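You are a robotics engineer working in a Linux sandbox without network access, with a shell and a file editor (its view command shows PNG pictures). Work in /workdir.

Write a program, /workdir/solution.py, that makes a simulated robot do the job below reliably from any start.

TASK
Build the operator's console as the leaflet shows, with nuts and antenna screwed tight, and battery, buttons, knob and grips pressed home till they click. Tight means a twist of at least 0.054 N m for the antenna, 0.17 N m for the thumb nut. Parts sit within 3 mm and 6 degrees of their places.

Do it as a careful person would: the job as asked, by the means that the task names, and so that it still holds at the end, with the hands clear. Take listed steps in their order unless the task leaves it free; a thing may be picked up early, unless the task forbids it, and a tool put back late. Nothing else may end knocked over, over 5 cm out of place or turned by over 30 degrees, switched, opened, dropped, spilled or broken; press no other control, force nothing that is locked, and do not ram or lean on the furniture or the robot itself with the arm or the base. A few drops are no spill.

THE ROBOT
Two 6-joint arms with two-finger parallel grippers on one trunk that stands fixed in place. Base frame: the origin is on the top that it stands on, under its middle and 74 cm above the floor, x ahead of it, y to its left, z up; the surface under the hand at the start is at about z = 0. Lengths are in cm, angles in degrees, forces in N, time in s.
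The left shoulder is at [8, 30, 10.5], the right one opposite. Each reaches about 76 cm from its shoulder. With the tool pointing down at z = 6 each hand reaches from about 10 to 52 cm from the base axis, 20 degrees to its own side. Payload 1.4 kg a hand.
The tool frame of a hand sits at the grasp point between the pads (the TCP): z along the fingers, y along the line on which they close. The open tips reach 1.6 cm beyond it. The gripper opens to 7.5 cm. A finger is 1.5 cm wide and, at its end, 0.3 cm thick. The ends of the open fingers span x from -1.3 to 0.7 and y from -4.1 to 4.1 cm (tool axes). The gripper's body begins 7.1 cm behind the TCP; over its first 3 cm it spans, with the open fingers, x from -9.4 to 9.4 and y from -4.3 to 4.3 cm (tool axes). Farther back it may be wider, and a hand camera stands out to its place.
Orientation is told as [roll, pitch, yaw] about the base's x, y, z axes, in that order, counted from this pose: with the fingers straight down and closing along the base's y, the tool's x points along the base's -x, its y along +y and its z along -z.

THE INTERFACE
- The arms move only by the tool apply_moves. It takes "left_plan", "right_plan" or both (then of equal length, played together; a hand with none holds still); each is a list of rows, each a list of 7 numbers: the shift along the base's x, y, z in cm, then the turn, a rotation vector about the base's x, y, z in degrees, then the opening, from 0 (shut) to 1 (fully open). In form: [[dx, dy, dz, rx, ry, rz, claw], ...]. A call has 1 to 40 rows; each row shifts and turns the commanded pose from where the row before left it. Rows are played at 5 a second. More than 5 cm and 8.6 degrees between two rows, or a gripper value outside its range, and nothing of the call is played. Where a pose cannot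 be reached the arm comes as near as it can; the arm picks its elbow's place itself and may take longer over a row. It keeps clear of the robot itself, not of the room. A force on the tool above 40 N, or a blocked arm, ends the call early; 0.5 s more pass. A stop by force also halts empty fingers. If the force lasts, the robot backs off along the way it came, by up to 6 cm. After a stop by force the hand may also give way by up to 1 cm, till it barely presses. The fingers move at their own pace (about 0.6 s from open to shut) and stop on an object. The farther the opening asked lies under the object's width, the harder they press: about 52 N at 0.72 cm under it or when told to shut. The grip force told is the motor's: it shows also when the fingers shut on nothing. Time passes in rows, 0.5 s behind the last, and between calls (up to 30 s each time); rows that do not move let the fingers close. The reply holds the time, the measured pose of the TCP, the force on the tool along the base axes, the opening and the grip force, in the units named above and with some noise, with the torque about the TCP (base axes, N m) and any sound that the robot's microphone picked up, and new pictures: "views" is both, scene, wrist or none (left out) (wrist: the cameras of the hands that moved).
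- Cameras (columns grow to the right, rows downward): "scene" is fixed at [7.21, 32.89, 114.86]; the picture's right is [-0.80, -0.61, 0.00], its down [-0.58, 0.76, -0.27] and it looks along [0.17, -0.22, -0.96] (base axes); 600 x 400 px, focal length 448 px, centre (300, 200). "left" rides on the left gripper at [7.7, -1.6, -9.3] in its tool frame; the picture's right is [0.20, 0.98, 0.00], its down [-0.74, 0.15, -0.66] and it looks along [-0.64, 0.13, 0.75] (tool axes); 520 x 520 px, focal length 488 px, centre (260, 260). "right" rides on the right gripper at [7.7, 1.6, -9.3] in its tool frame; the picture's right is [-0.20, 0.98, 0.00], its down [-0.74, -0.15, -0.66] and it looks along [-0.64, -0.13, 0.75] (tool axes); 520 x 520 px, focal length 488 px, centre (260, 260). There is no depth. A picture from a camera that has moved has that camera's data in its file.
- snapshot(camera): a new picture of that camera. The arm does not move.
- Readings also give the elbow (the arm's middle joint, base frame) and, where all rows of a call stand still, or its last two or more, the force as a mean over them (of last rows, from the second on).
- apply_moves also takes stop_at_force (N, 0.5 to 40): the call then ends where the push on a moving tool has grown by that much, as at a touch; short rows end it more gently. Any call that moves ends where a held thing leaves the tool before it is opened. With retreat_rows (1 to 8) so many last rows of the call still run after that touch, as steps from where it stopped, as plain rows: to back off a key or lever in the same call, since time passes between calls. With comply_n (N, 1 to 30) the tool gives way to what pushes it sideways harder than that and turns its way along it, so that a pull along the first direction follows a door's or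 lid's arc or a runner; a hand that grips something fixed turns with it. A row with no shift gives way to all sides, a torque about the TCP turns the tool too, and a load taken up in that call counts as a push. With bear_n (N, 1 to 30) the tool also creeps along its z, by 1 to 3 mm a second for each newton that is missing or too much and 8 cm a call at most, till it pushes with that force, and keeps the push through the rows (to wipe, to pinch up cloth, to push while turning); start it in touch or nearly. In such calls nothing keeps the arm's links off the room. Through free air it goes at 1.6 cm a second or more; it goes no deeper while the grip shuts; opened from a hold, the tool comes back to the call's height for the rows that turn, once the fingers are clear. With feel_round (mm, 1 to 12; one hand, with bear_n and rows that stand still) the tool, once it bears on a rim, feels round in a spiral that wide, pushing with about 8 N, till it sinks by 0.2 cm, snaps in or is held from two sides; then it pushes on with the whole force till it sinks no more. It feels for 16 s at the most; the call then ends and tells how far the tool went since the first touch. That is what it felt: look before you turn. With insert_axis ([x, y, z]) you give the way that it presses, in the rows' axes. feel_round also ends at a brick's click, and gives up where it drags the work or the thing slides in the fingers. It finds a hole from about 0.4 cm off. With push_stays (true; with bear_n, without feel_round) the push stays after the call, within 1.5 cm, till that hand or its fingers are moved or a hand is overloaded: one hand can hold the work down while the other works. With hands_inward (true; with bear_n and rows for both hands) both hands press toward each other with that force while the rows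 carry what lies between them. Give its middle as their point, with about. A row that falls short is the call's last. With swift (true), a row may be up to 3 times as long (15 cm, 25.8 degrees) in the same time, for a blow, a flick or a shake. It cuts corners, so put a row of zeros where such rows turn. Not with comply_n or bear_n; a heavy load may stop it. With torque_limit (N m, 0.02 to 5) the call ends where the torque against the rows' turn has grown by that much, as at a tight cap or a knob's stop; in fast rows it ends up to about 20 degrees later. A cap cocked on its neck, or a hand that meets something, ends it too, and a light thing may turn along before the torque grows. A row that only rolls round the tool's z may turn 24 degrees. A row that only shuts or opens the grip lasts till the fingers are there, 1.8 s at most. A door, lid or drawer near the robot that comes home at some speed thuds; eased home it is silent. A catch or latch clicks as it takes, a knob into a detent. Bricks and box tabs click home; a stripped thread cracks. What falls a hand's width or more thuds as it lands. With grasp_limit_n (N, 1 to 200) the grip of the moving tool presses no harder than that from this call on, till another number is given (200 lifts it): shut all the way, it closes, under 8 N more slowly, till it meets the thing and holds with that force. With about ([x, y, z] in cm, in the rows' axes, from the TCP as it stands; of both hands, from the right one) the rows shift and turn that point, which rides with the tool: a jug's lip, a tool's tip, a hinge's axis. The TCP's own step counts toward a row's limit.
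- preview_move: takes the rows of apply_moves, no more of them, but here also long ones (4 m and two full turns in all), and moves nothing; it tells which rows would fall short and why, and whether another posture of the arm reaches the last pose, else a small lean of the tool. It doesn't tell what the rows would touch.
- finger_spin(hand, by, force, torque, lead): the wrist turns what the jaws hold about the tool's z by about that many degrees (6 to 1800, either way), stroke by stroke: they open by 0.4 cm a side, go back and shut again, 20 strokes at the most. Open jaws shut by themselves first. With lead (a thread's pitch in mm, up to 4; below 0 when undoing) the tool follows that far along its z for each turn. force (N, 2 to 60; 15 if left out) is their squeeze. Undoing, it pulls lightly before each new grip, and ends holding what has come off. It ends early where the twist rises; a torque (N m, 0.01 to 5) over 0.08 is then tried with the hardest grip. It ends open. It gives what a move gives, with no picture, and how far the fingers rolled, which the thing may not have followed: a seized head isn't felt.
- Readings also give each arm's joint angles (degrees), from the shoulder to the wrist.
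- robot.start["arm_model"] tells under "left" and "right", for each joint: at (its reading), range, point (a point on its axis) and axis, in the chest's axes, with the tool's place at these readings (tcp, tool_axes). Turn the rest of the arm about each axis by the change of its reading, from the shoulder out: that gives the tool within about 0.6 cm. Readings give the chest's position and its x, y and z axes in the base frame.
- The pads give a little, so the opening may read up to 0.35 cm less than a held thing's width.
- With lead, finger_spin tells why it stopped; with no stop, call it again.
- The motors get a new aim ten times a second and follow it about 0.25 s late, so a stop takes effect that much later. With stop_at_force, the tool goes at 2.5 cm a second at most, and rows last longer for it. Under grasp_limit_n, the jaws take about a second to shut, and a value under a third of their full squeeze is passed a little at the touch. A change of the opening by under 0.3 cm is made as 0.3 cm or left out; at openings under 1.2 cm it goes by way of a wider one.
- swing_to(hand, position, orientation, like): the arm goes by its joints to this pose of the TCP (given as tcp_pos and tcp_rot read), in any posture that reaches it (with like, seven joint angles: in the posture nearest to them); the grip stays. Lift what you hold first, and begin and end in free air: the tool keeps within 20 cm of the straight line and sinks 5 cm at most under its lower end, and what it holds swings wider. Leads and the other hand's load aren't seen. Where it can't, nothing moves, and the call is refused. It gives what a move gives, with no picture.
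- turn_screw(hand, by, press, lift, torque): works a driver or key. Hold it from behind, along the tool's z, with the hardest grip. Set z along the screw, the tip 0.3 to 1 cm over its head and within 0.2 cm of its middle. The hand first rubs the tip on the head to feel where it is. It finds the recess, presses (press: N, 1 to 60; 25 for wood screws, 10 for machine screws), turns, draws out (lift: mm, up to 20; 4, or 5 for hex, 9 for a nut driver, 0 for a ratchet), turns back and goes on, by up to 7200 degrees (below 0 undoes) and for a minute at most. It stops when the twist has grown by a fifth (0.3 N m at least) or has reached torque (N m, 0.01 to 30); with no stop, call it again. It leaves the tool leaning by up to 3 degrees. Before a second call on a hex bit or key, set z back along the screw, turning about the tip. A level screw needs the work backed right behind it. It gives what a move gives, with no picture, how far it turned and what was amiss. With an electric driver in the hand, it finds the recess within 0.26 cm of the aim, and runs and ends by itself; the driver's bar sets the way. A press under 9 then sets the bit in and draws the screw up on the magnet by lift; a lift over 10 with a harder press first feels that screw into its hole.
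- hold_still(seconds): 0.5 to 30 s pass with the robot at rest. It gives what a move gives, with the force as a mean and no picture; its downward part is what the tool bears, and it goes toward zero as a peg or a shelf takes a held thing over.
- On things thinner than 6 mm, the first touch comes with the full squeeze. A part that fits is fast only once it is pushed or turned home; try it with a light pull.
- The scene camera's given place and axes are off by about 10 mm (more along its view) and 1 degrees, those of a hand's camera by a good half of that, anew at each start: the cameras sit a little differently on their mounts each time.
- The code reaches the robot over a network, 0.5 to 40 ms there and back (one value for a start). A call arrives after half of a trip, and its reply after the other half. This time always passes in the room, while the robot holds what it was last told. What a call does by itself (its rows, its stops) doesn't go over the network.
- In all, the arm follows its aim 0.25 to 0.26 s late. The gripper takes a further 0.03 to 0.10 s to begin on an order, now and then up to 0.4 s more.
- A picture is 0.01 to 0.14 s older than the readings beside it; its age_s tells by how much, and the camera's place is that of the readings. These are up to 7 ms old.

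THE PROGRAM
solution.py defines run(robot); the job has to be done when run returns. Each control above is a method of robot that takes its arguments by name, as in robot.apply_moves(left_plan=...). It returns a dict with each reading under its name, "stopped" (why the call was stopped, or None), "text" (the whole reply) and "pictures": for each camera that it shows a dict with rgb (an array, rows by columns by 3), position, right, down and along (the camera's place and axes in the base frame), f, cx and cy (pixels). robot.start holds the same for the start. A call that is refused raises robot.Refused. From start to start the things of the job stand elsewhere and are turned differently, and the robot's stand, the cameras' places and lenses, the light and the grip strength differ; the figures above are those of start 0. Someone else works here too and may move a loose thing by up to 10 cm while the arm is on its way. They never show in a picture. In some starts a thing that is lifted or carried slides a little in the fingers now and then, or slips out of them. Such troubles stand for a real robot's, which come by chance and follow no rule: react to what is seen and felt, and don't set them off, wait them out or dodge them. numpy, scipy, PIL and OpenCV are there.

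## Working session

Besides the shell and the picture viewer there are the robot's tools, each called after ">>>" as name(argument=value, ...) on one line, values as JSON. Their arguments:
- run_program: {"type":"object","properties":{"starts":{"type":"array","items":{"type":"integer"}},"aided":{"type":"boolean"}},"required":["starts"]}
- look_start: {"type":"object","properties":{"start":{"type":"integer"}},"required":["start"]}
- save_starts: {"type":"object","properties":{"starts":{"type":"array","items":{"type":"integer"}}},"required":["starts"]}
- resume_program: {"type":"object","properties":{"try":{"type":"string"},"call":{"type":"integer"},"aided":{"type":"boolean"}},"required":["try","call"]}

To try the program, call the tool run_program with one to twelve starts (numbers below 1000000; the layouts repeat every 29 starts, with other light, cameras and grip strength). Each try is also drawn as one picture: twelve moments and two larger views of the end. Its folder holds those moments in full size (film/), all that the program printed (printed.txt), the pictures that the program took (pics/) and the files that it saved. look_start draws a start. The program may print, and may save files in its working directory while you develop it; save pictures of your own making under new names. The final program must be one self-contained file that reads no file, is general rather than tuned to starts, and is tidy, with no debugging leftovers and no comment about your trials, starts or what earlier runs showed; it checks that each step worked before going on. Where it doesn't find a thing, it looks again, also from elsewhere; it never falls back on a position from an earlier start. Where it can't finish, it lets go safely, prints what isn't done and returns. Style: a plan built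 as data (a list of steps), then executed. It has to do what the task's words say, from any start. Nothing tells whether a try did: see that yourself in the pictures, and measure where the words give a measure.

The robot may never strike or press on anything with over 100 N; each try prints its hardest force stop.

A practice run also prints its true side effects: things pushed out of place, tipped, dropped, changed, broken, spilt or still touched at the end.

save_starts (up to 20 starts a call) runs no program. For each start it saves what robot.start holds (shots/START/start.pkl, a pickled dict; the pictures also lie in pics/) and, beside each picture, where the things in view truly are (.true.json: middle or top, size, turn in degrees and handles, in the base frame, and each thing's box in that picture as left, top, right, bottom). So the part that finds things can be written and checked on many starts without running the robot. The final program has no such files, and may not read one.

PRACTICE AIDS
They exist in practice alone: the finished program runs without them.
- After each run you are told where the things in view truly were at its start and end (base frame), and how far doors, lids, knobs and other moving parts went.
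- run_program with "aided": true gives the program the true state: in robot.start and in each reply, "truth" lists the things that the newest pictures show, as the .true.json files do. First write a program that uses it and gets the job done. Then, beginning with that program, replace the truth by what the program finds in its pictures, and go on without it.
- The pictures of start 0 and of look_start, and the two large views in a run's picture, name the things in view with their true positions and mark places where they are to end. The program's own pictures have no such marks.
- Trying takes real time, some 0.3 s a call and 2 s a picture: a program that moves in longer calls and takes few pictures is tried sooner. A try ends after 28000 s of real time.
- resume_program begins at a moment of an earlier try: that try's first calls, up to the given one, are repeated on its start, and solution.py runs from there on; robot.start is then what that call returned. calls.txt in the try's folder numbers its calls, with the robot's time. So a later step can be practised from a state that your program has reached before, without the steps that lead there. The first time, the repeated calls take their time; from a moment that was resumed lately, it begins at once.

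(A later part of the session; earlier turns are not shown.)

View /workdir/tmp/s.png

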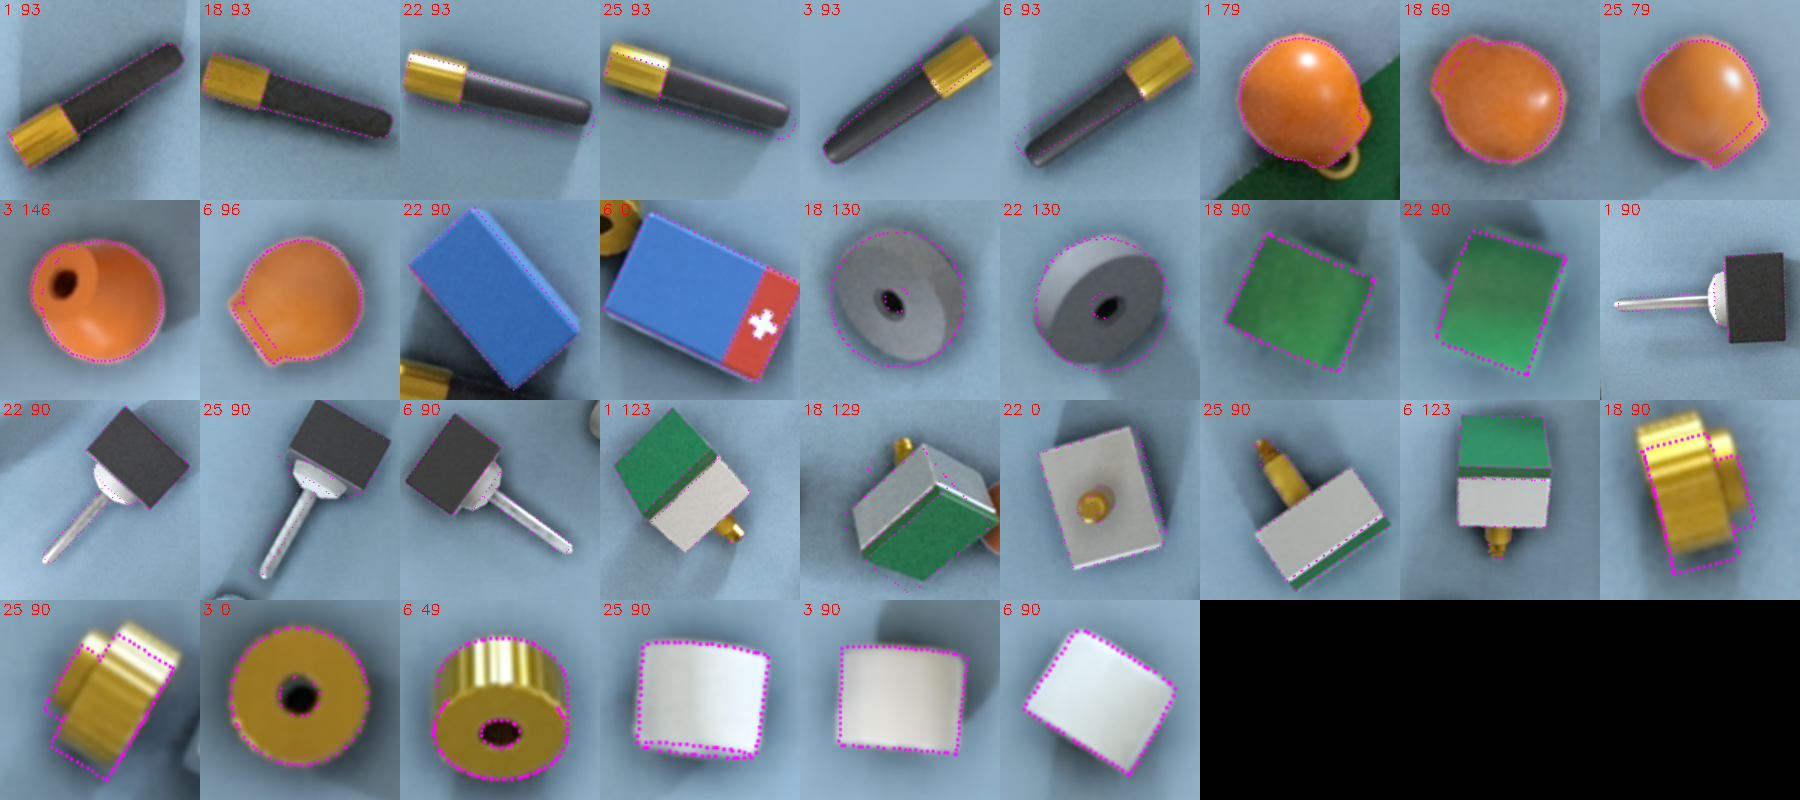

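```bash
cd /workdir; wc -l src/*.py; cat src/i_job.py
```

```text
   156 src/a_geom.py
   162 src/b_parts.py
   244 src/c_vision.py
    79 src/d_arm.py
   377 src/e_world.py
   275 src/f_hand.py
   168 src/g_paths.py
   145 src/h_plan.py
   441 src/i_job.py
  2047 total
# ----------------------------------------------------------------------------------------------
# The job
# ----------------------------------------------------------------------------------------------

LOOKOUTS = [(31, 8), (13, 11), (46, 8), (47, 26), (33, 25), (22, 32), (13, 50), (30, 46), (47, 44), (44, 58), (28, 60)]
PITCH, IDLE_TWIST = 0.1, 0.05


class Job:
    def __init__(self, robot):
        self.robot, self.world = robot, World()
        self.arms = [Arm(robot, self.world, name) for name in ("left", "right")]
        self.wall = max(45, robot.start["left_tcp_pos"][1] + 8)

    def begin(self):
        for arm in self.arms:
            self.look(arm, self.robot.start)
            arm.swing(arm.q)
        glimpses = [look.glimpses() for look in self.survey() if look]
        for end in (-30, 30):
            self.world.place_leaflet(glimpses)
            if look := self.view(carry(self.world.ground(self.world.leaflet), [end, 0, 0])):
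                glimpses.append(look.glimpses())
        self.world.place_leaflet(glimpses)
        with suppress(Trouble):
            self.find("ball in its dish")

    def room(self, arm, but=None):
        return Room(arm, self.wall, but)

    def look(self, arm, reply=None, touching=False):
        reply = reply if reply and arm.name in reply.get("pictures", {}) else self.robot.snapshot(camera=arm.name)
        look = Look(self.world, arm, reply["pictures"][arm.name])
        look.track_all()
        if arm.held and not look.holding and (arm.opening < 0.25 or not touching):
            shown(look)  #dbg
            raise Trouble("the part has moved in the fingers")
        look.discover()
        if self.world.case.known:
            self.wall = self.world.frame(self.world.case)[1, 3] + 58
        shown(look)  #dbg
        return look

    def cloud(self, arm):
        cloud = hand_cloud(max(arm.opening, arm.claw * WIDEST))
        return np.vstack([cloud, part_cloud(arm.held.kind, arm.grip())]) if arm.held else cloud

    def drive(self, arm, goal, level=CRUISE, **options):
        room, cloud = self.room(arm), self.cloud(arm)
        path = room.route(arm.link, goal, cloud, level)
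        if path is None:
            first, second = room.route(arm.link, PARK, cloud, level), room.route(PARK, goal, cloud, level)
            if first is None or second is None:
                raise Trouble("there is no free way for the arm")
            path = first + second
        return arm.move(path, **options)

    def park(self, arm, turns=(45, 25, 0)):
        """Folds an arm away, turned outward as far as the wall allows."""
        postures = PARK - np.outer(turns, np.eye(6)[0])
        goal = postures[np.append(self.room(arm).clearance(postures, self.cloud(arm))[:-1] > 2.5, True).argmax()]
        if np.abs(arm.link - goal).max() > 5:
            try:
                self.drive(arm, goal)
            except Trouble:
                if arm.held or arm.height(PAD) < 6:
                    raise
                arm.swing(goal)

    def travel(self, arm, goal, level=CRUISE):
        """Moves an arm to a posture, with the other one out of the way, and looks."""
        self.park(self.arms[arm is self.arms[0]])
        return self.look(arm, self.drive(arm, goal, level, views="wrist"))

    def view(self, spot, distance=34.0, arms=()):
        """Looks down on a spot of the table, with the nearer hand if none is named."""
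        spot = np.array([*spot[:2], 0.0])
        for arm in arms or sorted(self.arms, key=lambda one: -one.side * spot[1])[:1 if abs(spot[1]) > 12 else 2]:
            for reach in (distance, 0.85 * distance, 1.15 * distance):
                posture = self.room(arm).viewpoint(spot, reach)
                if posture is not None:
                    arm.claw = 1.0
                    with suppress(Trouble):
                        return self.travel(arm, posture)
        note("NO VIEW", spot)  #dbg
        return None

    def survey(self, shift=0.0):
        """Yields looks at the table, side by side and from the middle outward."""
        for side in (1, -1):
            for x, y in LOOKOUTS:
                middle = self.world.state[self.world.case.slots[1]] if self.world.case.known else 0
                if abs(side * y - middle) < 56:
                    yield self.view([x + shift, side * (y + shift)])

    def find(self, name):
        """The loose things of a kind; looks again, closer and from elsewhere, until there is one."""
        world = self.world
        for shift in (0, -5, 4):
            hints = sorted((hint for hint in world.hints if hint[1] == name), key=lambda hint: -hint[0])
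            world.hints = [hint for hint in world.hints if hint[1] != name]
            for _, _, place in hints[:4]:
                if not world.loose(name):
                    self.view(place, 27)
            if world.loose(name) or any(world.loose(name) for _ in self.survey(shift)):
                return world.loose(name)
        raise Trouble(f"the {name} is nowhere to be seen")

    def orient(self, arm):
        """Finds the console again for an arm that has missed it: either of the two may be off its place."""
        world, arm.oriented = self.world, False
        for distance, doubt in ((34, 0), (38, 0.3), (30, 0.6), (40, 1)):
            if not arm.oriented:
                world.loosen(np.r_[world.case.slots, arm.slots[OFFSETS]], doubt * np.r_[3, 3, 8, [1] * 6])
                self.view(world.frame(world.case)[:2, 3], distance, [arm])

    def base(self, step):
        """The thing that a step's part goes onto, and the part's place on it."""
        bases = [thing for thing in self.world.things if thing.kind.name == step.base and (thing.step or step.base == "case")]
        base = min(bases, key=lambda thing: norm(np.subtract(step.place, thing.step.place)) if thing.step else 0)
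        return base, np.subtract(step.place, base.step.place if base.step else 0)

    def seat(self, step):
        base, place = self.base(step)
        return self.world.ground(base) @ pose([*place, step.seat])

    def home_in(self, arm, target, point, gap, tolerance, lever=0.0):
        """Hovers gap above the pose target(), so that lowering the shoulder alone lands a point of the tool there."""
        look = None
        for count in range(7):
            goal = target()
            height = carry(goal, point)[2]
            miss = norm(arm.miss(goal, point, lever))
            tilt = tilt_of(goal @ inv(arm.tool(arm.lowered(arm.link, point, height))))
            far = arm.height(point) > height + gap + 0.6
            astray = miss > (0.5 if lever else 0.75) or tilt > (1.5 if far else 3 + 0.5 * count)
            note("  home", miss * 10, "over", arm.height(point) - height, "tilt", tilt)  #dbg
            if look and not astray and miss < 1.3 * tolerance and arm.height(point) > height + 0.15:
                break
            if astray:
                hover = arm.lowered(arm.posture(goal, arm.link)[0], point, height + gap)
                arm.move(self.room(arm).column(hover, arm.height(point) - height - gap)[::-1], 0.3)
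            if not -0.25 < arm.height(point) - height - gap < 0.45:
                arm.sink(point, height + gap)
            if look:
                with suppress(Unreachable):
                    arm.trim(goal, point, lever, tolerance)
            look = self.look(arm)
        return look

    def hover(self, grip, frame):
        """Looks at a pose of a part from above, with the hand ready for a grip on it."""
        grip.arm.claw = grip.opening / WIDEST
        return self.travel(grip.arm, self.room(grip.arm).column(grip.arm.posture(frame @ grip.tool)[0], 6.5)[-1])

    def pick(self, thing, grip):
        arm, world, kind = grip.arm, self.world, thing.kind
        before = world.frame(thing)
        thing.failures.append((self.arms.index(arm), (before @ grip.tool)[:3, :3]))
        look = self.hover(grip, before)
        if thing not in look.seen:
            world.lose(thing, before[:2, 3])
        if thing not in look.seen or norm((world.frame(thing) - before)[:2, 3]) > 2:
            thing.failures = thing.failures[:-1]
            raise Trouble(f"the {kind.name} is not where it was")

        def target():
            return world.frame(thing) @ grip.tool

        if np.isinf(rate(self.room(arm, thing), target(), grip.opening, 1.5, -0.1)):
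            raise Trouble(f"something is in the way of the {kind.name}")
        self.home_in(arm, target, PAD, 0.6, 0.08, 2.0 if kind.period else 0.0)
        self.look(arm, arm.settle(PAD, carry(target(), PAD)[2], views="wrist"))
        if norm(arm.miss(target(), PAD, 0)) > 0.45:
            raise Trouble(f"the fingers are not round the middle of the {kind.name}")
        arm.pinch(thing)
        if not kind.period:
            world.state[thing.slots[2]] += yaw_of(inv(world.frame(thing)) @ arm.tool() @ pose(axes=DOWN))
        look = Look(world, arm, self.robot.snapshot(camera=arm.name)["pictures"][arm.name])
        hold = look.taken(thing)
        if hold is None or abs(arm.opening - grip.width) > (1.1 if kind.soft else 0.6):
            raise Trouble(f"the fingers have not taken the {kind.name} properly")
        arm.held, arm.hold, thing.known = thing, hold, False
        arm.felt, arm.width = np.zeros(3), arm.opening
        note("GRIP", kind.name, arm.name, "opening", arm.opening, "pad in part", carry(inv(arm.grip()), PAD), "off", step_of(inv(grip.tool) @ inv(arm.grip())))  #dbg
        shown(look)  #dbg

    def bring(self, arm, frame, rise):
        """Carries the held part to rise above a pose or one that is as good; returns the turn between the two."""
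        kind = arm.held.kind
        turns = np.array([pose(yaw=yaw) for yaw in range(0, 360, kind.period or 10)])
        for _ in range(4):
            room, grip = self.room(arm), arm.grip()
            tools = frame @ turns @ inv(grip)
            costs = np.min([rate(room, pose(UP * lift) @ tools, arm.opening + LET_GO, min(rise, 2.5) - lift) + 20 * lift
                            for lift in (0, 0.4)], axis=0)
            if not np.isfinite(costs.min()):
                raise Trouble("the hand cannot get there with this grip")
            if kind.tight:
                costs -= 0.2 * np.cumprod([np.roll(np.isfinite(costs), count) for count in range(20)], axis=0).sum(0)
            best = costs.argmin()
            self.travel(arm, room.column(arm.posture(tools[best])[0], rise)[-1], 3)
            if norm(step_of(inv(grip) @ arm.grip()) / [1, 1, 1, 10, 10, 10]) < 0.5:
                return turns[best]
        raise Trouble("the part keeps sliding in the fingers")

    def let_go(self, arm):
        """Opens the fingers, rises and looks down."""
        arm.held = None
        if arm.pinching:
            arm.spread(LET_GO + (arm.pinching.kind.widths[0] if arm.pinching.kind.soft else arm.opening + 0.2))
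        return self.look(arm, arm.move(self.room(arm).column(arm.link, 6.5)[1:], 0.4, views="wrist"))

    def set_down(self, arm, frame):
        thing = arm.held
        frame = frame @ self.bring(arm, frame, 2.5)
        point = arm.grip()[:3, 3]
        arm.move(self.room(arm).column(arm.posture(frame @ inv(arm.grip()), arm.link)[0], 2)[::-1], 0.2, False)
        arm.sink(point, -0.2, 2)
        arm.relax()
        there = arm.tool() @ arm.grip()
        self.world.put(thing, [*there[:2, 3], yaw_of(there)], (0.3, 0.3, 3))
        self.let_go(arm)

    def plan(self, step):
        """The best way to a step's seat for one of its parts; where there is none, the parts get a closer look."""
        for gape in GAPES:
            things = [thing for thing in self.world.things if thing.step == step] or self.find(step.part)
            if any(feet_near(self.world.frame(thing)) for thing in things):
                for arm in self.arms:
                    self.park(arm)
            plan = min((Planner([self.room(arm, thing) for arm in self.arms], thing, self.seat(step), step, gape)
                        for thing in things), key=lambda one: one.cost)
            note("PLAN", step.part, plan.cost, plan.grip.arm.name, plan.frame[:2, 3], "lean", np.degrees(np.arcsin(-plan.grip.tool[2, :2])), None if plan.relay is None else plan.relay[:2, 3], gape)  #dbg
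            if np.isfinite(plan.cost):
                return plan
            self.view(plan.frame[:2, 3], 27)
        raise Trouble(f"no grip suits the {step.part}")

    def fetch(self, step):
        """Takes a step's part in a grip with which it can be fitted; returns the arm that has it."""
        for _ in range(3):
            plan = self.plan(step)
            arm = plan.grip.arm
            if step.gate and plan.relay is None:
                arm.oriented = False
                self.hover(plan.grip, self.seat(step))
                if not arm.oriented:
                    raise Astray(arm)
            self.pick(plan.thing, plan.grip)
            if plan.relay is None:
                return arm
            self.set_down(arm, plan.relay)
        raise Trouble(f"the {step.part} cannot be brought to its place")

    def engage(self, arm, step):
        """Brings the held part into its pocket or onto its pin. A first touch beside a pin's middle tells its height."""
        thing, lever, arm.oriented = arm.held, arm.held.kind.lever, bool(step.gate)
        turned = self.bring(arm, self.seat(step), max(step.entry + 1.8, step.gate + 2.4) - step.seat)

        def approach(height, aside, gap, tolerance):
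            def target():
                return self.seat(step) @ turned @ pose(UP * (height - step.seat)) @ inv(arm.grip()) @ pose([0, aside, 0])
            self.home_in(arm, target, arm.grip()[:3, 3], gap, tolerance, lever)
            if not arm.oriented:
                raise Astray(arm)

        def sunk():
            """How far under the entry the part seems to have got."""
            self.look(arm, arm.play([arm.aim], views="wrist"), True)
            note("SUNK", step.part, aside, "below entry", step.entry - arm.level(), step_of(inv(self.seat(step) @ turned) @ arm.tool() @ arm.grip()))  #dbg
            tell(self, arm.reply, [step.part])  #dbg
            return step.entry - arm.level()

        if step.gate:
            approach(step.gate, 0, 1.1, 0.15)
            arm.sink(arm.grip()[:3, 3], step.gate - 0.7)
        asides = [0.55, -0.65] if step.base != "case" or step.action == "screw" else []
        least, arm.clicked = 0.45, False
        for _ in range(6):
            aside = asides.pop(0) if asides else 0
            approach(step.entry, aside, 0.6, 0.12 if aside else 0.05)
            reach, force = (0.5, 3) if aside else (0.4 if step.action == "screw" else 0.8, 4)
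            arm.sink(arm.grip()[:3, 3], step.entry - reach, force)
            under = sunk()
            if arm.clicked or not aside and (under > least or arm.wiggle(lever)):
                base, place = self.base(step)
                rest = pose(UP * (step.entry - (under if under > least else sunk())))
                self.world.put(thing, [*place, yaw_of(turned)], (0.06, 0.06, 0.3 + 0.8 / max(lever, 1)), rest, base)
                thing.step, thing.known = step, False
                return
            if under < 0.35 or not aside:
                ray, asides = unit(arm.hold[:3, 3]), []
                arm.felt += ray * (under - 0.06) / (arm.camera()[2, :3] @ ray)
            least = 0.23
            arm.sink(arm.grip()[:3, 3], step.entry + 0.7)
        raise Trouble(f"the {step.part} does not go in")

    def lay(self, arm, step):
        kind = arm.held.kind
        for _ in range(3):
            arm.push(max(arm.level() - step.seat, 0), 3)
            reply = arm.reply  #dbg
            note("PUSH lay", step_of(inv(self.seat(step)) @ arm.tool() @ arm.grip()), reply[arm.name + "_force"])  #dbg
            tell(self, reply, [step.part])  #dbg
            if kind.soft or arm.level() < step.seat + 0.45:
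                return
            arm.push(0.2, 3)
            if not arm.wiggle(kind.lever):
                break
        arm.held.step = None
        raise Trouble(f"the {step.part} does not go down")

    def press(self, arm, step):
        for force in (8, 14, 17, 20):
            if arm.clicked:
                return
            arm.push(0.2, force, upright=force > 14)
            reply = arm.reply  #dbg
            note("PUSH", force, step_of(inv(self.seat(step)) @ arm.tool() @ arm.grip()), reply[arm.name + "_force"])  #dbg
            tell(self, reply, [step.part])  #dbg
        if not arm.clicked:
            arm.held.step = None
            raise Trouble(f"the {step.part} does not click")

    def stroke(self, arm, point, twists, enough, pace):
        """Turns what the hand grips as far as the wrist goes, a little at a time; returns the angle and the twist."""
        postures, done, twist = arm.orbit(arm.tool(), carry(arm.tool(), point), -1)[1:], 0, 0.0
        while done < len(postures) and twist < enough:
            part = postures[done:done + (1 if twist > 0.05 else pace)]
            twists.append(arm.move(part, 0.95, False)[arm.name + "_torque"][2])
            done, twist = done + len(part), twists[-1] - np.median(twists)
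            note("SPUN", done * NOTCH, "twist", twist, twists[-1], arm.reply[arm.name + "_force"], "pad", arm.height(PAD))  #dbg
            tell(self, arm.reply, ["thumb nut", "antenna"])  #dbg
        return done * NOTCH, twist

    def regrip(self, arm, thing):
        """Opens the fingers round a part on its thread, turns them back and shuts them again."""
        width, height = arm.opening, thing.rest[2, 3] + thing.kind.level
        arm.relax()
        arm.held = None
        arm.spread(width + 2.0)

        def target():
            yaw = yaw_of(arm.tool() @ pose(axes=DOWN))
            return pose([*self.world.ground(thing)[:2, 3], height], turn([0, 0, yaw]) @ DOWN) @ pose(-PAD)

        look = self.look(arm, arm.move(arm.orbit(target(), carry(target(), PAD), 1), free=False, views="wrist"))
        note("SPUN back", carry(arm.tool(), PAD) - carry(target(), PAD), "rest", thing.rest[2, 3])  #dbg
        look.gauge(thing)  #dbg
        if abs(arm.height(PAD) - height) > 0.25:
            arm.settle(PAD, height)
        arm.trim(target(), PAD, 0, 0.15)
        arm.pinch(thing)
        note("SPUN grip", carry(arm.tool(), PAD) - carry(target(), PAD), arm.opening)  #dbg
        if abs(arm.opening - width) > 0.35:
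            raise Trouble(f"the fingers have missed the {thing.kind.name}")

    def screw(self, arm, step):
        thing, point, twists = arm.held, arm.grip()[:3, 3], [IDLE_TWIST] * 5
        enough, height = thing.kind.tight + 0.11, thing.rest[2, 3]
        arm.relax()
        for _ in range(120):
            angle, twist = self.stroke(arm, point, twists, enough, 4 if height > step.seat + 0.17 else 2)
            height -= PITCH * angle / 360
            thing.rest[2, 3], point = max(height, step.seat), PAD
            note("STROKE", angle, height, twist)  #dbg
            if twist >= enough:
                return
            if height < step.seat - 0.5:
                break
            self.regrip(arm, thing)
        raise Trouble(f"the {step.part} does not get tight")

    def leave(self, arm, thing):
        """Lets go of a fitted part and checks, by how far the hand got and by a picture, that it is down on its seat."""
        step = thing.step
        felt = arm.level() - step.seat if step.action == "lay" and not thing.kind.soft else 0.0
        arm.relax()
        look = self.let_go(arm)
        thing.rest[2, 3], thing.known = step.seat, True
        match = look.gauge(thing)
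        if match.edges < 0.45:
            match = (self.view(self.seat(step)[:2, 3], 30) or look).gauge(thing)
        if match.edges < 0.3 and step.action == "lay":
            self.world.lose(thing, self.seat(step)[:2, 3])
            raise Trouble(f"the {step.part} is not in its place")
        if felt + match.step[2] > 0.8:
            raise Trouble(f"the {step.part} is not down on its seat")

    def install(self, step):
        """Does one step of the plan, anew from what is seen where something goes wrong; tells whether it is done."""
        for _ in range(8):
            try:
                arm = self.fetch(step)
                thing = arm.held
                if not thing.step:
                    self.engage(arm, step)
                getattr(self, step.action)(arm, step)
                self.leave(arm, thing)
                tell(self, arm.reply, [step.part])  #dbg
                note("DONE", step.part)  #dbg
                return True
            except (Trouble, self.robot.Refused) as trouble:
                note("TROUBLE", str(trouble))  #dbg
                self.recover(step)
                if isinstance(trouble, Astray):
                    self.orient(*trouble.args)
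        return False

    def recover(self, step):
        """Leaves the hands empty and in free air."""
        for arm in self.arms:
            thing = arm.held
            if arm.pinching:
                with suppress(Trouble):
                    arm.relax()
            if thing and not thing.step:
                places = free_places(self.room(arm), thing.kind, [arm], arm.tool()[:2, 3])
                for frame in [*islice(places, 6), self.world.ground(thing)]:
                    with suppress(Trouble):
                        if arm.held and arm.opening > 0.25 and self.look(arm):
                            self.set_down(arm, frame)
                if arm.held:
                    self.world.lose(thing, arm.tool()[:2, 3])
            if arm.pinching or arm.height(PAD) < CRUISE:
                with suppress(Trouble):
                    self.let_go(arm)
        for thing in self.world.things:
            thing.known |= thing.step == step


def run(robot):
    job, undone = Job(robot), list(PLAN)
    job.begin()
    while undone and job.install(undone[0]):
        undone.pop(0)
    for arm in job.arms:
        with suppress(Trouble, robot.Refused):
            job.park(arm)
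    print("Not done: " + ", ".join(step.part for step in undone) if undone else "The console is built.")
```

```bash
cd /workdir; cat src/h_plan.py src/g_paths.py
```

```text
# ----------------------------------------------------------------------------------------------
# The plan, in the leaflet's order
# ----------------------------------------------------------------------------------------------

# A part goes onto a base at a place in the console; its underside first meets that at entry and ends at seat.
# A wide part has to pass other things closely before that, from the height gate on.
Step = namedtuple("Step", "part base place entry seat action gate", defaults=[0.0])

PLAN = [
    *[Step("joystick module", "case", at, POCKET, FLOOR, "lay") for at in STICKS],
    Step("radio module", "case", RADIO, POCKET, FLOOR, "lay"),
    Step("battery", "case", BATTERY, POCKET, FLOOR, "press"),
    Step("circuit board", "case", (0, 0), 2.1, STANDOFF, "lay", RIM),
    Step("face panel", "case", (0, 0), STUD, RIM, "lay", STICK),
    *[Step("thumb nut", "case", at, STUD, FACE, "screw") for at in STUDS],
    Step("antenna", "radio module", RADIO, STEM, 4.5, "screw"),
    *[Step(name + " button", "circuit board", at, STEM, 4.6, "press") for name, (_, at) in KEYS.items()],
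    Step("stop button", "circuit board", STOP, STEM, 4.6, "press"),
    Step("dial knob", "circuit board", DIAL, STEM, 4.5, "press"),
    *[Step("dust boot", "joystick module", at, STICK, FACE, "lay") for at in STICKS],
    *[Step("ball grip", "joystick module", at, STICK, 7.0, "press") for at in STICKS],
]


# ----------------------------------------------------------------------------------------------
# Choosing a hand and a grip, and a place to set a part down where no single grip will do
# ----------------------------------------------------------------------------------------------

LEANS = np.array([0, 8, -8, 16, -16, 25, -25, 35, -35, 45, -45])
LEAN_COST = {"lay": 0.08, "press": 0.25, "screw": 1e3}
RELAY_COST = 9.0
GAPES, LET_GO = (1.8, 1.0), 0.8
Grip = namedtuple("Grip", "arm tool width opening")


def grips_of(kind):
    """Poses of the tool on a part, and the part's width there, as (like turns, unlike turns, leans) arrays."""
    yaws = np.arange(0, 360, 90 if kind.period else 15).reshape(-1, max(kind.period // 90, 1))
    levels = np.maximum(kind.level, 0.8 + 0.5 * np.sin(np.radians(np.abs(LEANS))))
    tools = np.array([[pose(UP * level, turn([0, 0, yaw]) @ turn([0, -lean, 0]) @ DOWN) @ pose(-PAD)
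                       for lean, level in zip(LEANS, levels)] for yaw in yaws.ravel()]).reshape(*yaws.shape, -1, 4, 4)
    widths = np.array(kind.widths)[yaws // 90 % len(kind.widths)]
    return tools, np.broadcast_to(widths[..., None], tools.shape[:3])


def rate(room, tools, openings, rise, spare=0.12):
    """The costs of working at these poses of the tool, coming straight down from rise above them."""
    arm, flat = room.arm, tools.reshape(-1, 4, 4)
    openings, costs = np.broadcast_to(openings, tools.shape[:-2]).ravel(), np.full(len(flat), np.inf)
    postures, margins = arm.posture(flat)
    least = 1.5 + 12 * spare
    usable = np.flatnonzero(margins > least)
    if len(usable):
        margins[usable] = np.minimum(margins[usable], arm.posture(pose(UP * rise) @ flat[usable], postures[usable])[1])
        usable = usable[margins[usable] > least]
    for opening in np.unique(openings[usable]):
        chosen = usable[openings[usable] == opening]
        balls = room.balls(postures[chosen], hand_cloud(opening))
        shifts = [np.pad(room.retreat(flat[chosen], height), ((0, 0), (0, 1)))[:, None] for height in (0, 1.5, 4)]
        gaps = np.min([room.gaps(balls + shift, table=False).min(1) for shift in shifts], axis=0)
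        sight = np.degrees(np.arccos(-(flat[chosen] @ arm.mount())[:, 2, 2]))
        cost = 25 / margins[chosen] + 8 * (1 - gaps).clip(0) ** 2 + (sight - 45).clip(0) / 5
        costs[chosen] = np.where(np.minimum(gaps, (balls[..., 2] - balls[..., 3]).min(1)) > spare, cost, np.inf)
    return costs.reshape(tools.shape[:-2])


def free_places(room, kind, arms, near):
    """Free places on the table for a thing, those first that suit these arms."""
    frames = np.array([pose([x, y, 0], yaw=yaw) for x in range(13, 50, 2) for y in range(-48, 49, 2)
                       for yaw in range(0, kind.period or 1, 30)])
    spots = frames[:, :2, 3]
    strain = sum(((np.linalg.norm(spots - arm.chain.pivots[0, :2], axis=1) - 33) / 6) ** 2 for arm in arms)
    strain += np.linalg.norm(spots - near, axis=1) / 20
    length, width = kind.shape.corners[:, :2, None].max(0)
    cloud = np.array([(*x, *y, 0.3) for x in between(-length, length, 2) for y in between(-width, width, 2)])
    chosen = []
    for frame in frames[strain.argsort()]:
        if all(norm(frame[:2, 3] - other[:2, 3]) > 3.5 or abs(yaw_of(inv(frame) @ other)) > 20 for other in chosen):
            gap = room.gaps(np.c_[carry(frame, cloud), np.zeros(len(cloud))], table=False).min()
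            if gap > (1.6 if kind.shape.size > 10 else 2.2):
                chosen.append(frame)
                yield frame


class Planner:
    """The cheapest way for a loose thing to a seat: its cost, the grip and, if it needs one, a relay on the table."""

    def __init__(self, rooms, thing, seat, step, gape):
        self.rooms, self.thing, self.gape, self.asked, kind = rooms, thing, gape, set(), thing.kind
        self.tools, self.widths = grips_of(kind)
        self.frame = rooms[0].arm.world.frame(thing)
        rise = max(step.entry + 1, step.gate) - step.seat
        drops = np.array([rate(room, seat @ self.tools, self.widths + LET_GO, rise) for room in rooms])
        self.drops = drops.min(1) + LEAN_COST[step.action] * np.abs(LEANS)
        if kind.tight:
            self.drops += drops.min(1) + 90 / np.isfinite(drops).sum(1).clip(1) - 6
        self.picks = self.takes(self.tools)
        self.cost, self.grip = self.pair(self.picks, self.drops, self.tools, True)
        self.relay = None
        if self.cost > self.drops.min() + RELAY_COST + 3:
            self.seek_relay(*self.awkward_picks())

    def on_table(self, frame, tools):
        return np.array([rate(room, frame @ tools, self.widths + self.gape, 1.5) for room in self.rooms])

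    def takes(self, tools):
        """The costs of taking the thing where it is; grips like those that have failed cost more."""
        costs = self.on_table(self.frame, tools)
        for side, axes in self.thing.failures:
            costs[side] += 5 * (((self.frame @ tools)[..., :3, :3] * axes).sum((-1, -2)) > 2.85)
        return costs

    def awkward_picks(self):
        """Where the hand has no room to take a thing squarely, it tilts across its jaws."""
        anywhere = np.zeros(self.drops.shape)
        choices = [(self.pair(self.picks, anywhere, self.tools, True)[0], self.picks, self.tools)]
        for tilt in (9, -9, 16, -16) if choices[0][0] > 7 else ():
            tools = pose(UP * 0.025 * abs(tilt)) @ self.tools @ pose(PAD, turn([tilt, 0, 0])) @ pose(-PAD)
            picks = self.takes(tools) + 3 + 0.25 * abs(tilt)
            choices.append((self.pair(picks, anywhere, tools, True)[0], picks, tools))
        return min(choices, key=lambda choice: choice[0])[1:]

    def pair(self, picks, drops, tools, ask=False):
        """The best grip for both ends of a carry. The robot may be asked whether its body leaves room for it."""
        while True:
            totals = picks + drops[:, None] + 0.03 * np.abs(LEANS)
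            best = np.unravel_index(totals.argmin(), totals.shape)
            room, tool, width = self.rooms[best[0]], tools[best[1:]], self.widths[best[1:]]
            if not ask or np.isinf(totals[best]) or (room, tool.tobytes()) in self.asked:
                return totals[best], Grip(room.arm, tool, width, width + self.gape)
            self.asked.add((room, tool.tobytes()))
            picks[best] += room.risk(self.frame @ tool, width + self.gape)

    def seek_relay(self, picks, tools):
        least = picks.min() + self.drops.min() + RELAY_COST
        arms = [self.rooms[costs.reshape(2, -1).min(1).argmin()].arm for costs in (picks, self.drops)]
        places = free_places(self.rooms[0], self.thing.kind, arms, self.frame[:2, 3])
        for count, frame in zip(range(60 if np.isfinite(least) else 0), places):
            there = self.on_table(frame, self.tools)
            first, grip = self.pair(picks, there.min(1), tools, True)
            cost = first + self.pair(there, self.drops, self.tools)[0] + RELAY_COST - 4
            if cost < self.cost:
                self.cost, self.grip, self.relay = cost, grip, frame
            if self.cost < least + 0.3 * count:
                return
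# ----------------------------------------------------------------------------------------------
# Room to move: the hand as a cloud of balls, everything else as upright boxes with round corners
# ----------------------------------------------------------------------------------------------

PARK = np.array([0.0, -38.0, 112.0, 82.0, 90.0, 0.0])
CRUISE = 8.5
TRUNK = [[0, 0, 0, 5.5, 5.5, 5.5, -1, 13], [0, 0, 0, 4, 4, 4, -1, 200],
         *([6, y, 0, 3.4, 10.2, 1, -1, 2] for y in (-30, 30)), *([6, y, 0, 4, 4, 4, -1, 15] for y in (-30, 30))]
FEET = np.array([[6, 30], [6, -30], [0, 0]])


def feet_near(frame):
    """The ways from a pose to those feet of the arms and the trunk that a hand there might meet."""
    return [way for way in FEET - frame[:2, 3] if norm(way) < 20]


def between(a, b, spacing):
    return np.linspace(a, b, int(np.linalg.norm(np.subtract(b, a), axis=-1).max() / spacing) + 2)


def finger_cloud():
    rings = np.vstack([between(a, b, 0.9)[:-1] for a, b in zip(FINGER, FINGER[1:])])
    return np.vstack([between(ring[a], ring[b], 0.7) for ring in rings for a, b in ((0, 1), (3, 2))])


def body_cloud():
    under = [(x, y, -7.9, 0.8) for x in np.linspace(-8.7, 8.7, 14) for y in np.linspace(-3.7, 3.7, 7)]
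    sides = [(x, y, -10.5, 2.3) for x in np.linspace(-7.6, 7.9, 6) for y in (-2.5, 2.5)]
    return np.array(under + sides + [(-4.4, 0, -14, 5.5)])


FINGER_CLOUD, BODY_CLOUD = finger_cloud(), body_cloud()


def hand_cloud(opening):
    one = np.c_[FINGER_CLOUD + [0, opening / 2, 0], np.zeros(len(FINGER_CLOUD))]
    return np.vstack([one, one * [1, -1, 1, 1], BODY_CLOUD])


def part_cloud(kind, frame):
    """The sides and the underside of a part."""
    points = []
    for rings, _ in kind.bulk:
        rings = rings[:, ::2] if rings.shape[1] > 12 and np.ptp(rings[0], axis=0).max() < 5 else rings
        lines = [*zip(rings[0], rings[-1]), *zip(rings[0], np.roll(rings[0], 1, 0)), *zip(rings[0], rings[0, ::-1])]
        points += [between(a, b, 1.0) for a, b in lines]
    points = np.unique((np.vstack(points) / 0.3).round(), axis=0) * 0.3
    return np.c_[carry(frame, points), np.zeros(len(points))]


def boxes_of(kind, ground, rest):
    """Rows of x, y, yaw, half length, half width, corner radius, bottom and top."""
    rows = []
    for rings, _ in kind.bulk:
        points = carry(rest, rings.reshape(-1, 3))
        low, high = points.min(0), points.max(0)
        half, middle = (high - low)[:2] / 2, (high + low) / 2
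        corner = (half.sum() - np.abs(points - middle)[:, :2].sum(1).max()) / (2 - np.sqrt(2))
        rows.append([*carry(ground, middle)[:2], yaw_of(ground), *half, min(corner, *half), -1, high[2]])
    return rows


class Room:
    """What an arm has to keep clear of."""

    def __init__(self, arm, wall, but=None):
        self.arm, world = arm, arm.world
        self.boxes = [*TRUNK, [0, wall + 50, 0, 200, 50, 0, -1, 200], [8, -30 * arm.side, 0, 22, 7, 5, 14, 50]]
        for thing in world.things:
            if thing.known and thing is not but:
                self.boxes += boxes_of(thing.kind, world.ground(thing), thing.rest)

    def gaps(self, balls, table=True, boxes=None):
        """How far each ball (x, y, z, radius) stays from everything, up to 3 cm."""
        flat = balls.reshape(-1, 4).astype(np.float32)
        x, y, z, radius = np.ascontiguousarray(flat.T)
        gaps = np.minimum(z - radius, 3) if table else np.full(len(z), 3.0)
        low, high = (flat[:, :3] - flat[:, 3:]).min(0) - 3, (flat[:, :3] + flat[:, 3:]).max(0) + 3
        for cx, cy, yaw, length, width, corner, bottom, top in boxes or self.boxes:
            cos, sin = np.cos(np.radians(yaw)), np.sin(np.radians(yaw))
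            dx, dy = abs(cos) * length + abs(sin) * width, abs(sin) * length + abs(cos) * width
            if cx + dx < low[0] or cx - dx > high[0] or cy + dy < low[1] or cy - dy > high[1] or top < low[2]:
                continue
            near = np.flatnonzero((np.abs(x - cx) - radius < dx + 3) & (np.abs(y - cy) - radius < dy + 3)
                                  & (z - radius < top + 3))
            u = np.abs((x[near] - cx) * cos + (y[near] - cy) * sin) - length + corner
            v = np.abs((y[near] - cy) * cos - (x[near] - cx) * sin) - width + corner
            side = np.hypot(u.clip(0), v.clip(0)) + np.maximum(u, v).clip(None, 0) - corner
            over = np.maximum(z[near] - top, bottom - z[near])
            gap = np.hypot(side.clip(0), over.clip(0)) + np.maximum(side, over).clip(None, 0)
            gaps[near] = np.minimum(gaps[near], gap - radius[near])
        return gaps.reshape(balls.shape[:-1])

    def balls(self, postures, cloud):
        tool, pivots, _ = self.arm.chain.links(self.arm.true(postures))
        tool, pivots = self.arm.stand() @ tool, carry(self.arm.stand(), pivots)
        points = cloud[:, :3] @ tool[:, :3, :3].swapaxes(1, 2) + tool[:, None, :3, 3]
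        points = np.concatenate([points, pivots[:, 2:5], (pivots[:, 2:3] + pivots[:, 3:4]) / 2], 1)
        radii = np.broadcast_to(np.r_[cloud[:, 3], 6, 5, 4.5, 5][:, None], points.shape[:2] + (1,))
        return np.concatenate([points, radii], 2)

    def clearance(self, postures, cloud, table=True):
        return self.gaps(self.balls(postures, cloud), table).min(1) if len(postures) else np.zeros(0)

    def retreat(self, tools, rise):
        """The shifts that take tools up by rise and, close to the arm's foot, away from that between the jaws."""
        away = (tools[..., :3, 3] - self.arm.chain.pivots[0]) * [1, 1, 0]
        free = unit(np.cross(tools[..., :3, 1], UP))
        run = np.clip(17 - np.linalg.norm(away, axis=-1, keepdims=True), 0, max(rise - 1.5, 0))
        return UP * rise + run * free * (free * unit(away)).sum(-1, keepdims=True)

    def permits(self, tool, opening):
        """Asks the robot whether it finds the way down to a pose clear of its own body."""
        arm = self.arm
        down = self.column(arm.posture(tool)[0], 7)[::-1]
        frames = arm.chain.place(np.vstack([np.linspace(arm.aim, down[0], 9)[1:-1], down]))
        rows = rows_of(arm.sent, frames, opening / WIDEST)[0]
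        return "fall short" not in arm.robot.preview_move(**{arm.name + "_plan": rows})["text"]

    def risk(self, tool, opening):
        """What it costs that the hand comes close to the robot's own body at a pose."""
        cost = np.inf
        for spare, price in ((0.4, 4.0), (1.3, 0.0)):
            if not all(self.permits(pose([*spare * unit(way), -0.2]) @ tool, opening) for way in feet_near(tool)):
                break
            cost = price
        return cost

    def column(self, q, height):
        """Postures above q, a centimetre apart; where the wrist is at its end the tool tips over."""
        arm, count = self.arm, int(np.ceil(max(height, 0.01)))
        tool = arm.tool(q)
        goals = np.array([pose(self.retreat(tool, rise)) @ tool for rise in np.linspace(0, height, count + 1)])
        postures, margins = arm.posture(goals, q)
        postures[0] = q
        for number in range(1, count + 1):
            if margins[number] < 2 or np.abs(postures[number] - postures[number - 1]).max() > 9:
                postures[number], margins[number + 1:] = postures[number - 1], 0
                slopes = arm.chain.motions(postures[number], PAD)[:3, :3]
                shift = goals[number, :3, 3] - goals[number - 1, :3, 3]
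                postures[number, :3] += np.linalg.solve(slopes @ slopes.T + 3e-4 * np.eye(3), slopes @ shift)
        return postures

    def route(self, start, goal, cloud, level=0.0):
        """A way up, across and down again, as low as it can be but not under level; None if there is none."""
        lows = [(ball[:, 2] - ball[:, 3]).min() for ball in self.balls(np.array([start, goal]), cloud)]
        for top in np.arange(max(level, min(lows)), max(22, min(lows) + 1), 1.5):
            up, down = self.column(start, max(top - lows[0], 0)), self.column(goal, max(top - lows[1], 0))
            count = int(4 * strides(self.arm.chain.place(np.linspace(up[-1], down[-1], 6))).sum()) + 2
            across = np.linspace(up[-1], down[-1], min(count, 60))
            balls = self.balls(across, cloud)
            if (balls[..., 2] - balls[..., 3]).min() > level - 0.5 and self.gaps(balls).min() > 1.2:
                return [*up[1:], *down[::-1]]
        return None

    def viewpoint(self, spot, distance):
        """A posture from which the hand's camera looks down on a spot as steeply as it can."""
        arm = self.arm
        views = [(slant, turn([0, 0, bearing]) @ turn([0, slant, 0]) @ turn([0, 0, roll]) @ DOWN)
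                 for slant in (0, 12, 24, 36) for bearing in range(0, 360 if slant else 1, 45)
                 for roll in range(0, 360, 30)]
        cameras = np.array([pose(spot - axes @ [0, -0.08 * distance, distance], axes) for _, axes in views])
        postures, margins = arm.posture(cameras @ inv(arm.mount()))
        costs = np.array([slant for slant, _ in views]) + 0.08 * np.abs(postures - arm.link).max(1)
        usable = np.flatnonzero(margins > 4)
        balls = self.balls(postures[usable], hand_cloud(WIDEST)[::3]) if len(usable) else np.zeros((0, 1, 4))
        usable = usable[(self.gaps(balls).min(1) > 2.9) & (balls[..., 2].min(1) > CRUISE)] if len(usable) else usable
        return postures[usable[costs[usable].argmin()]] if len(usable) else None
```

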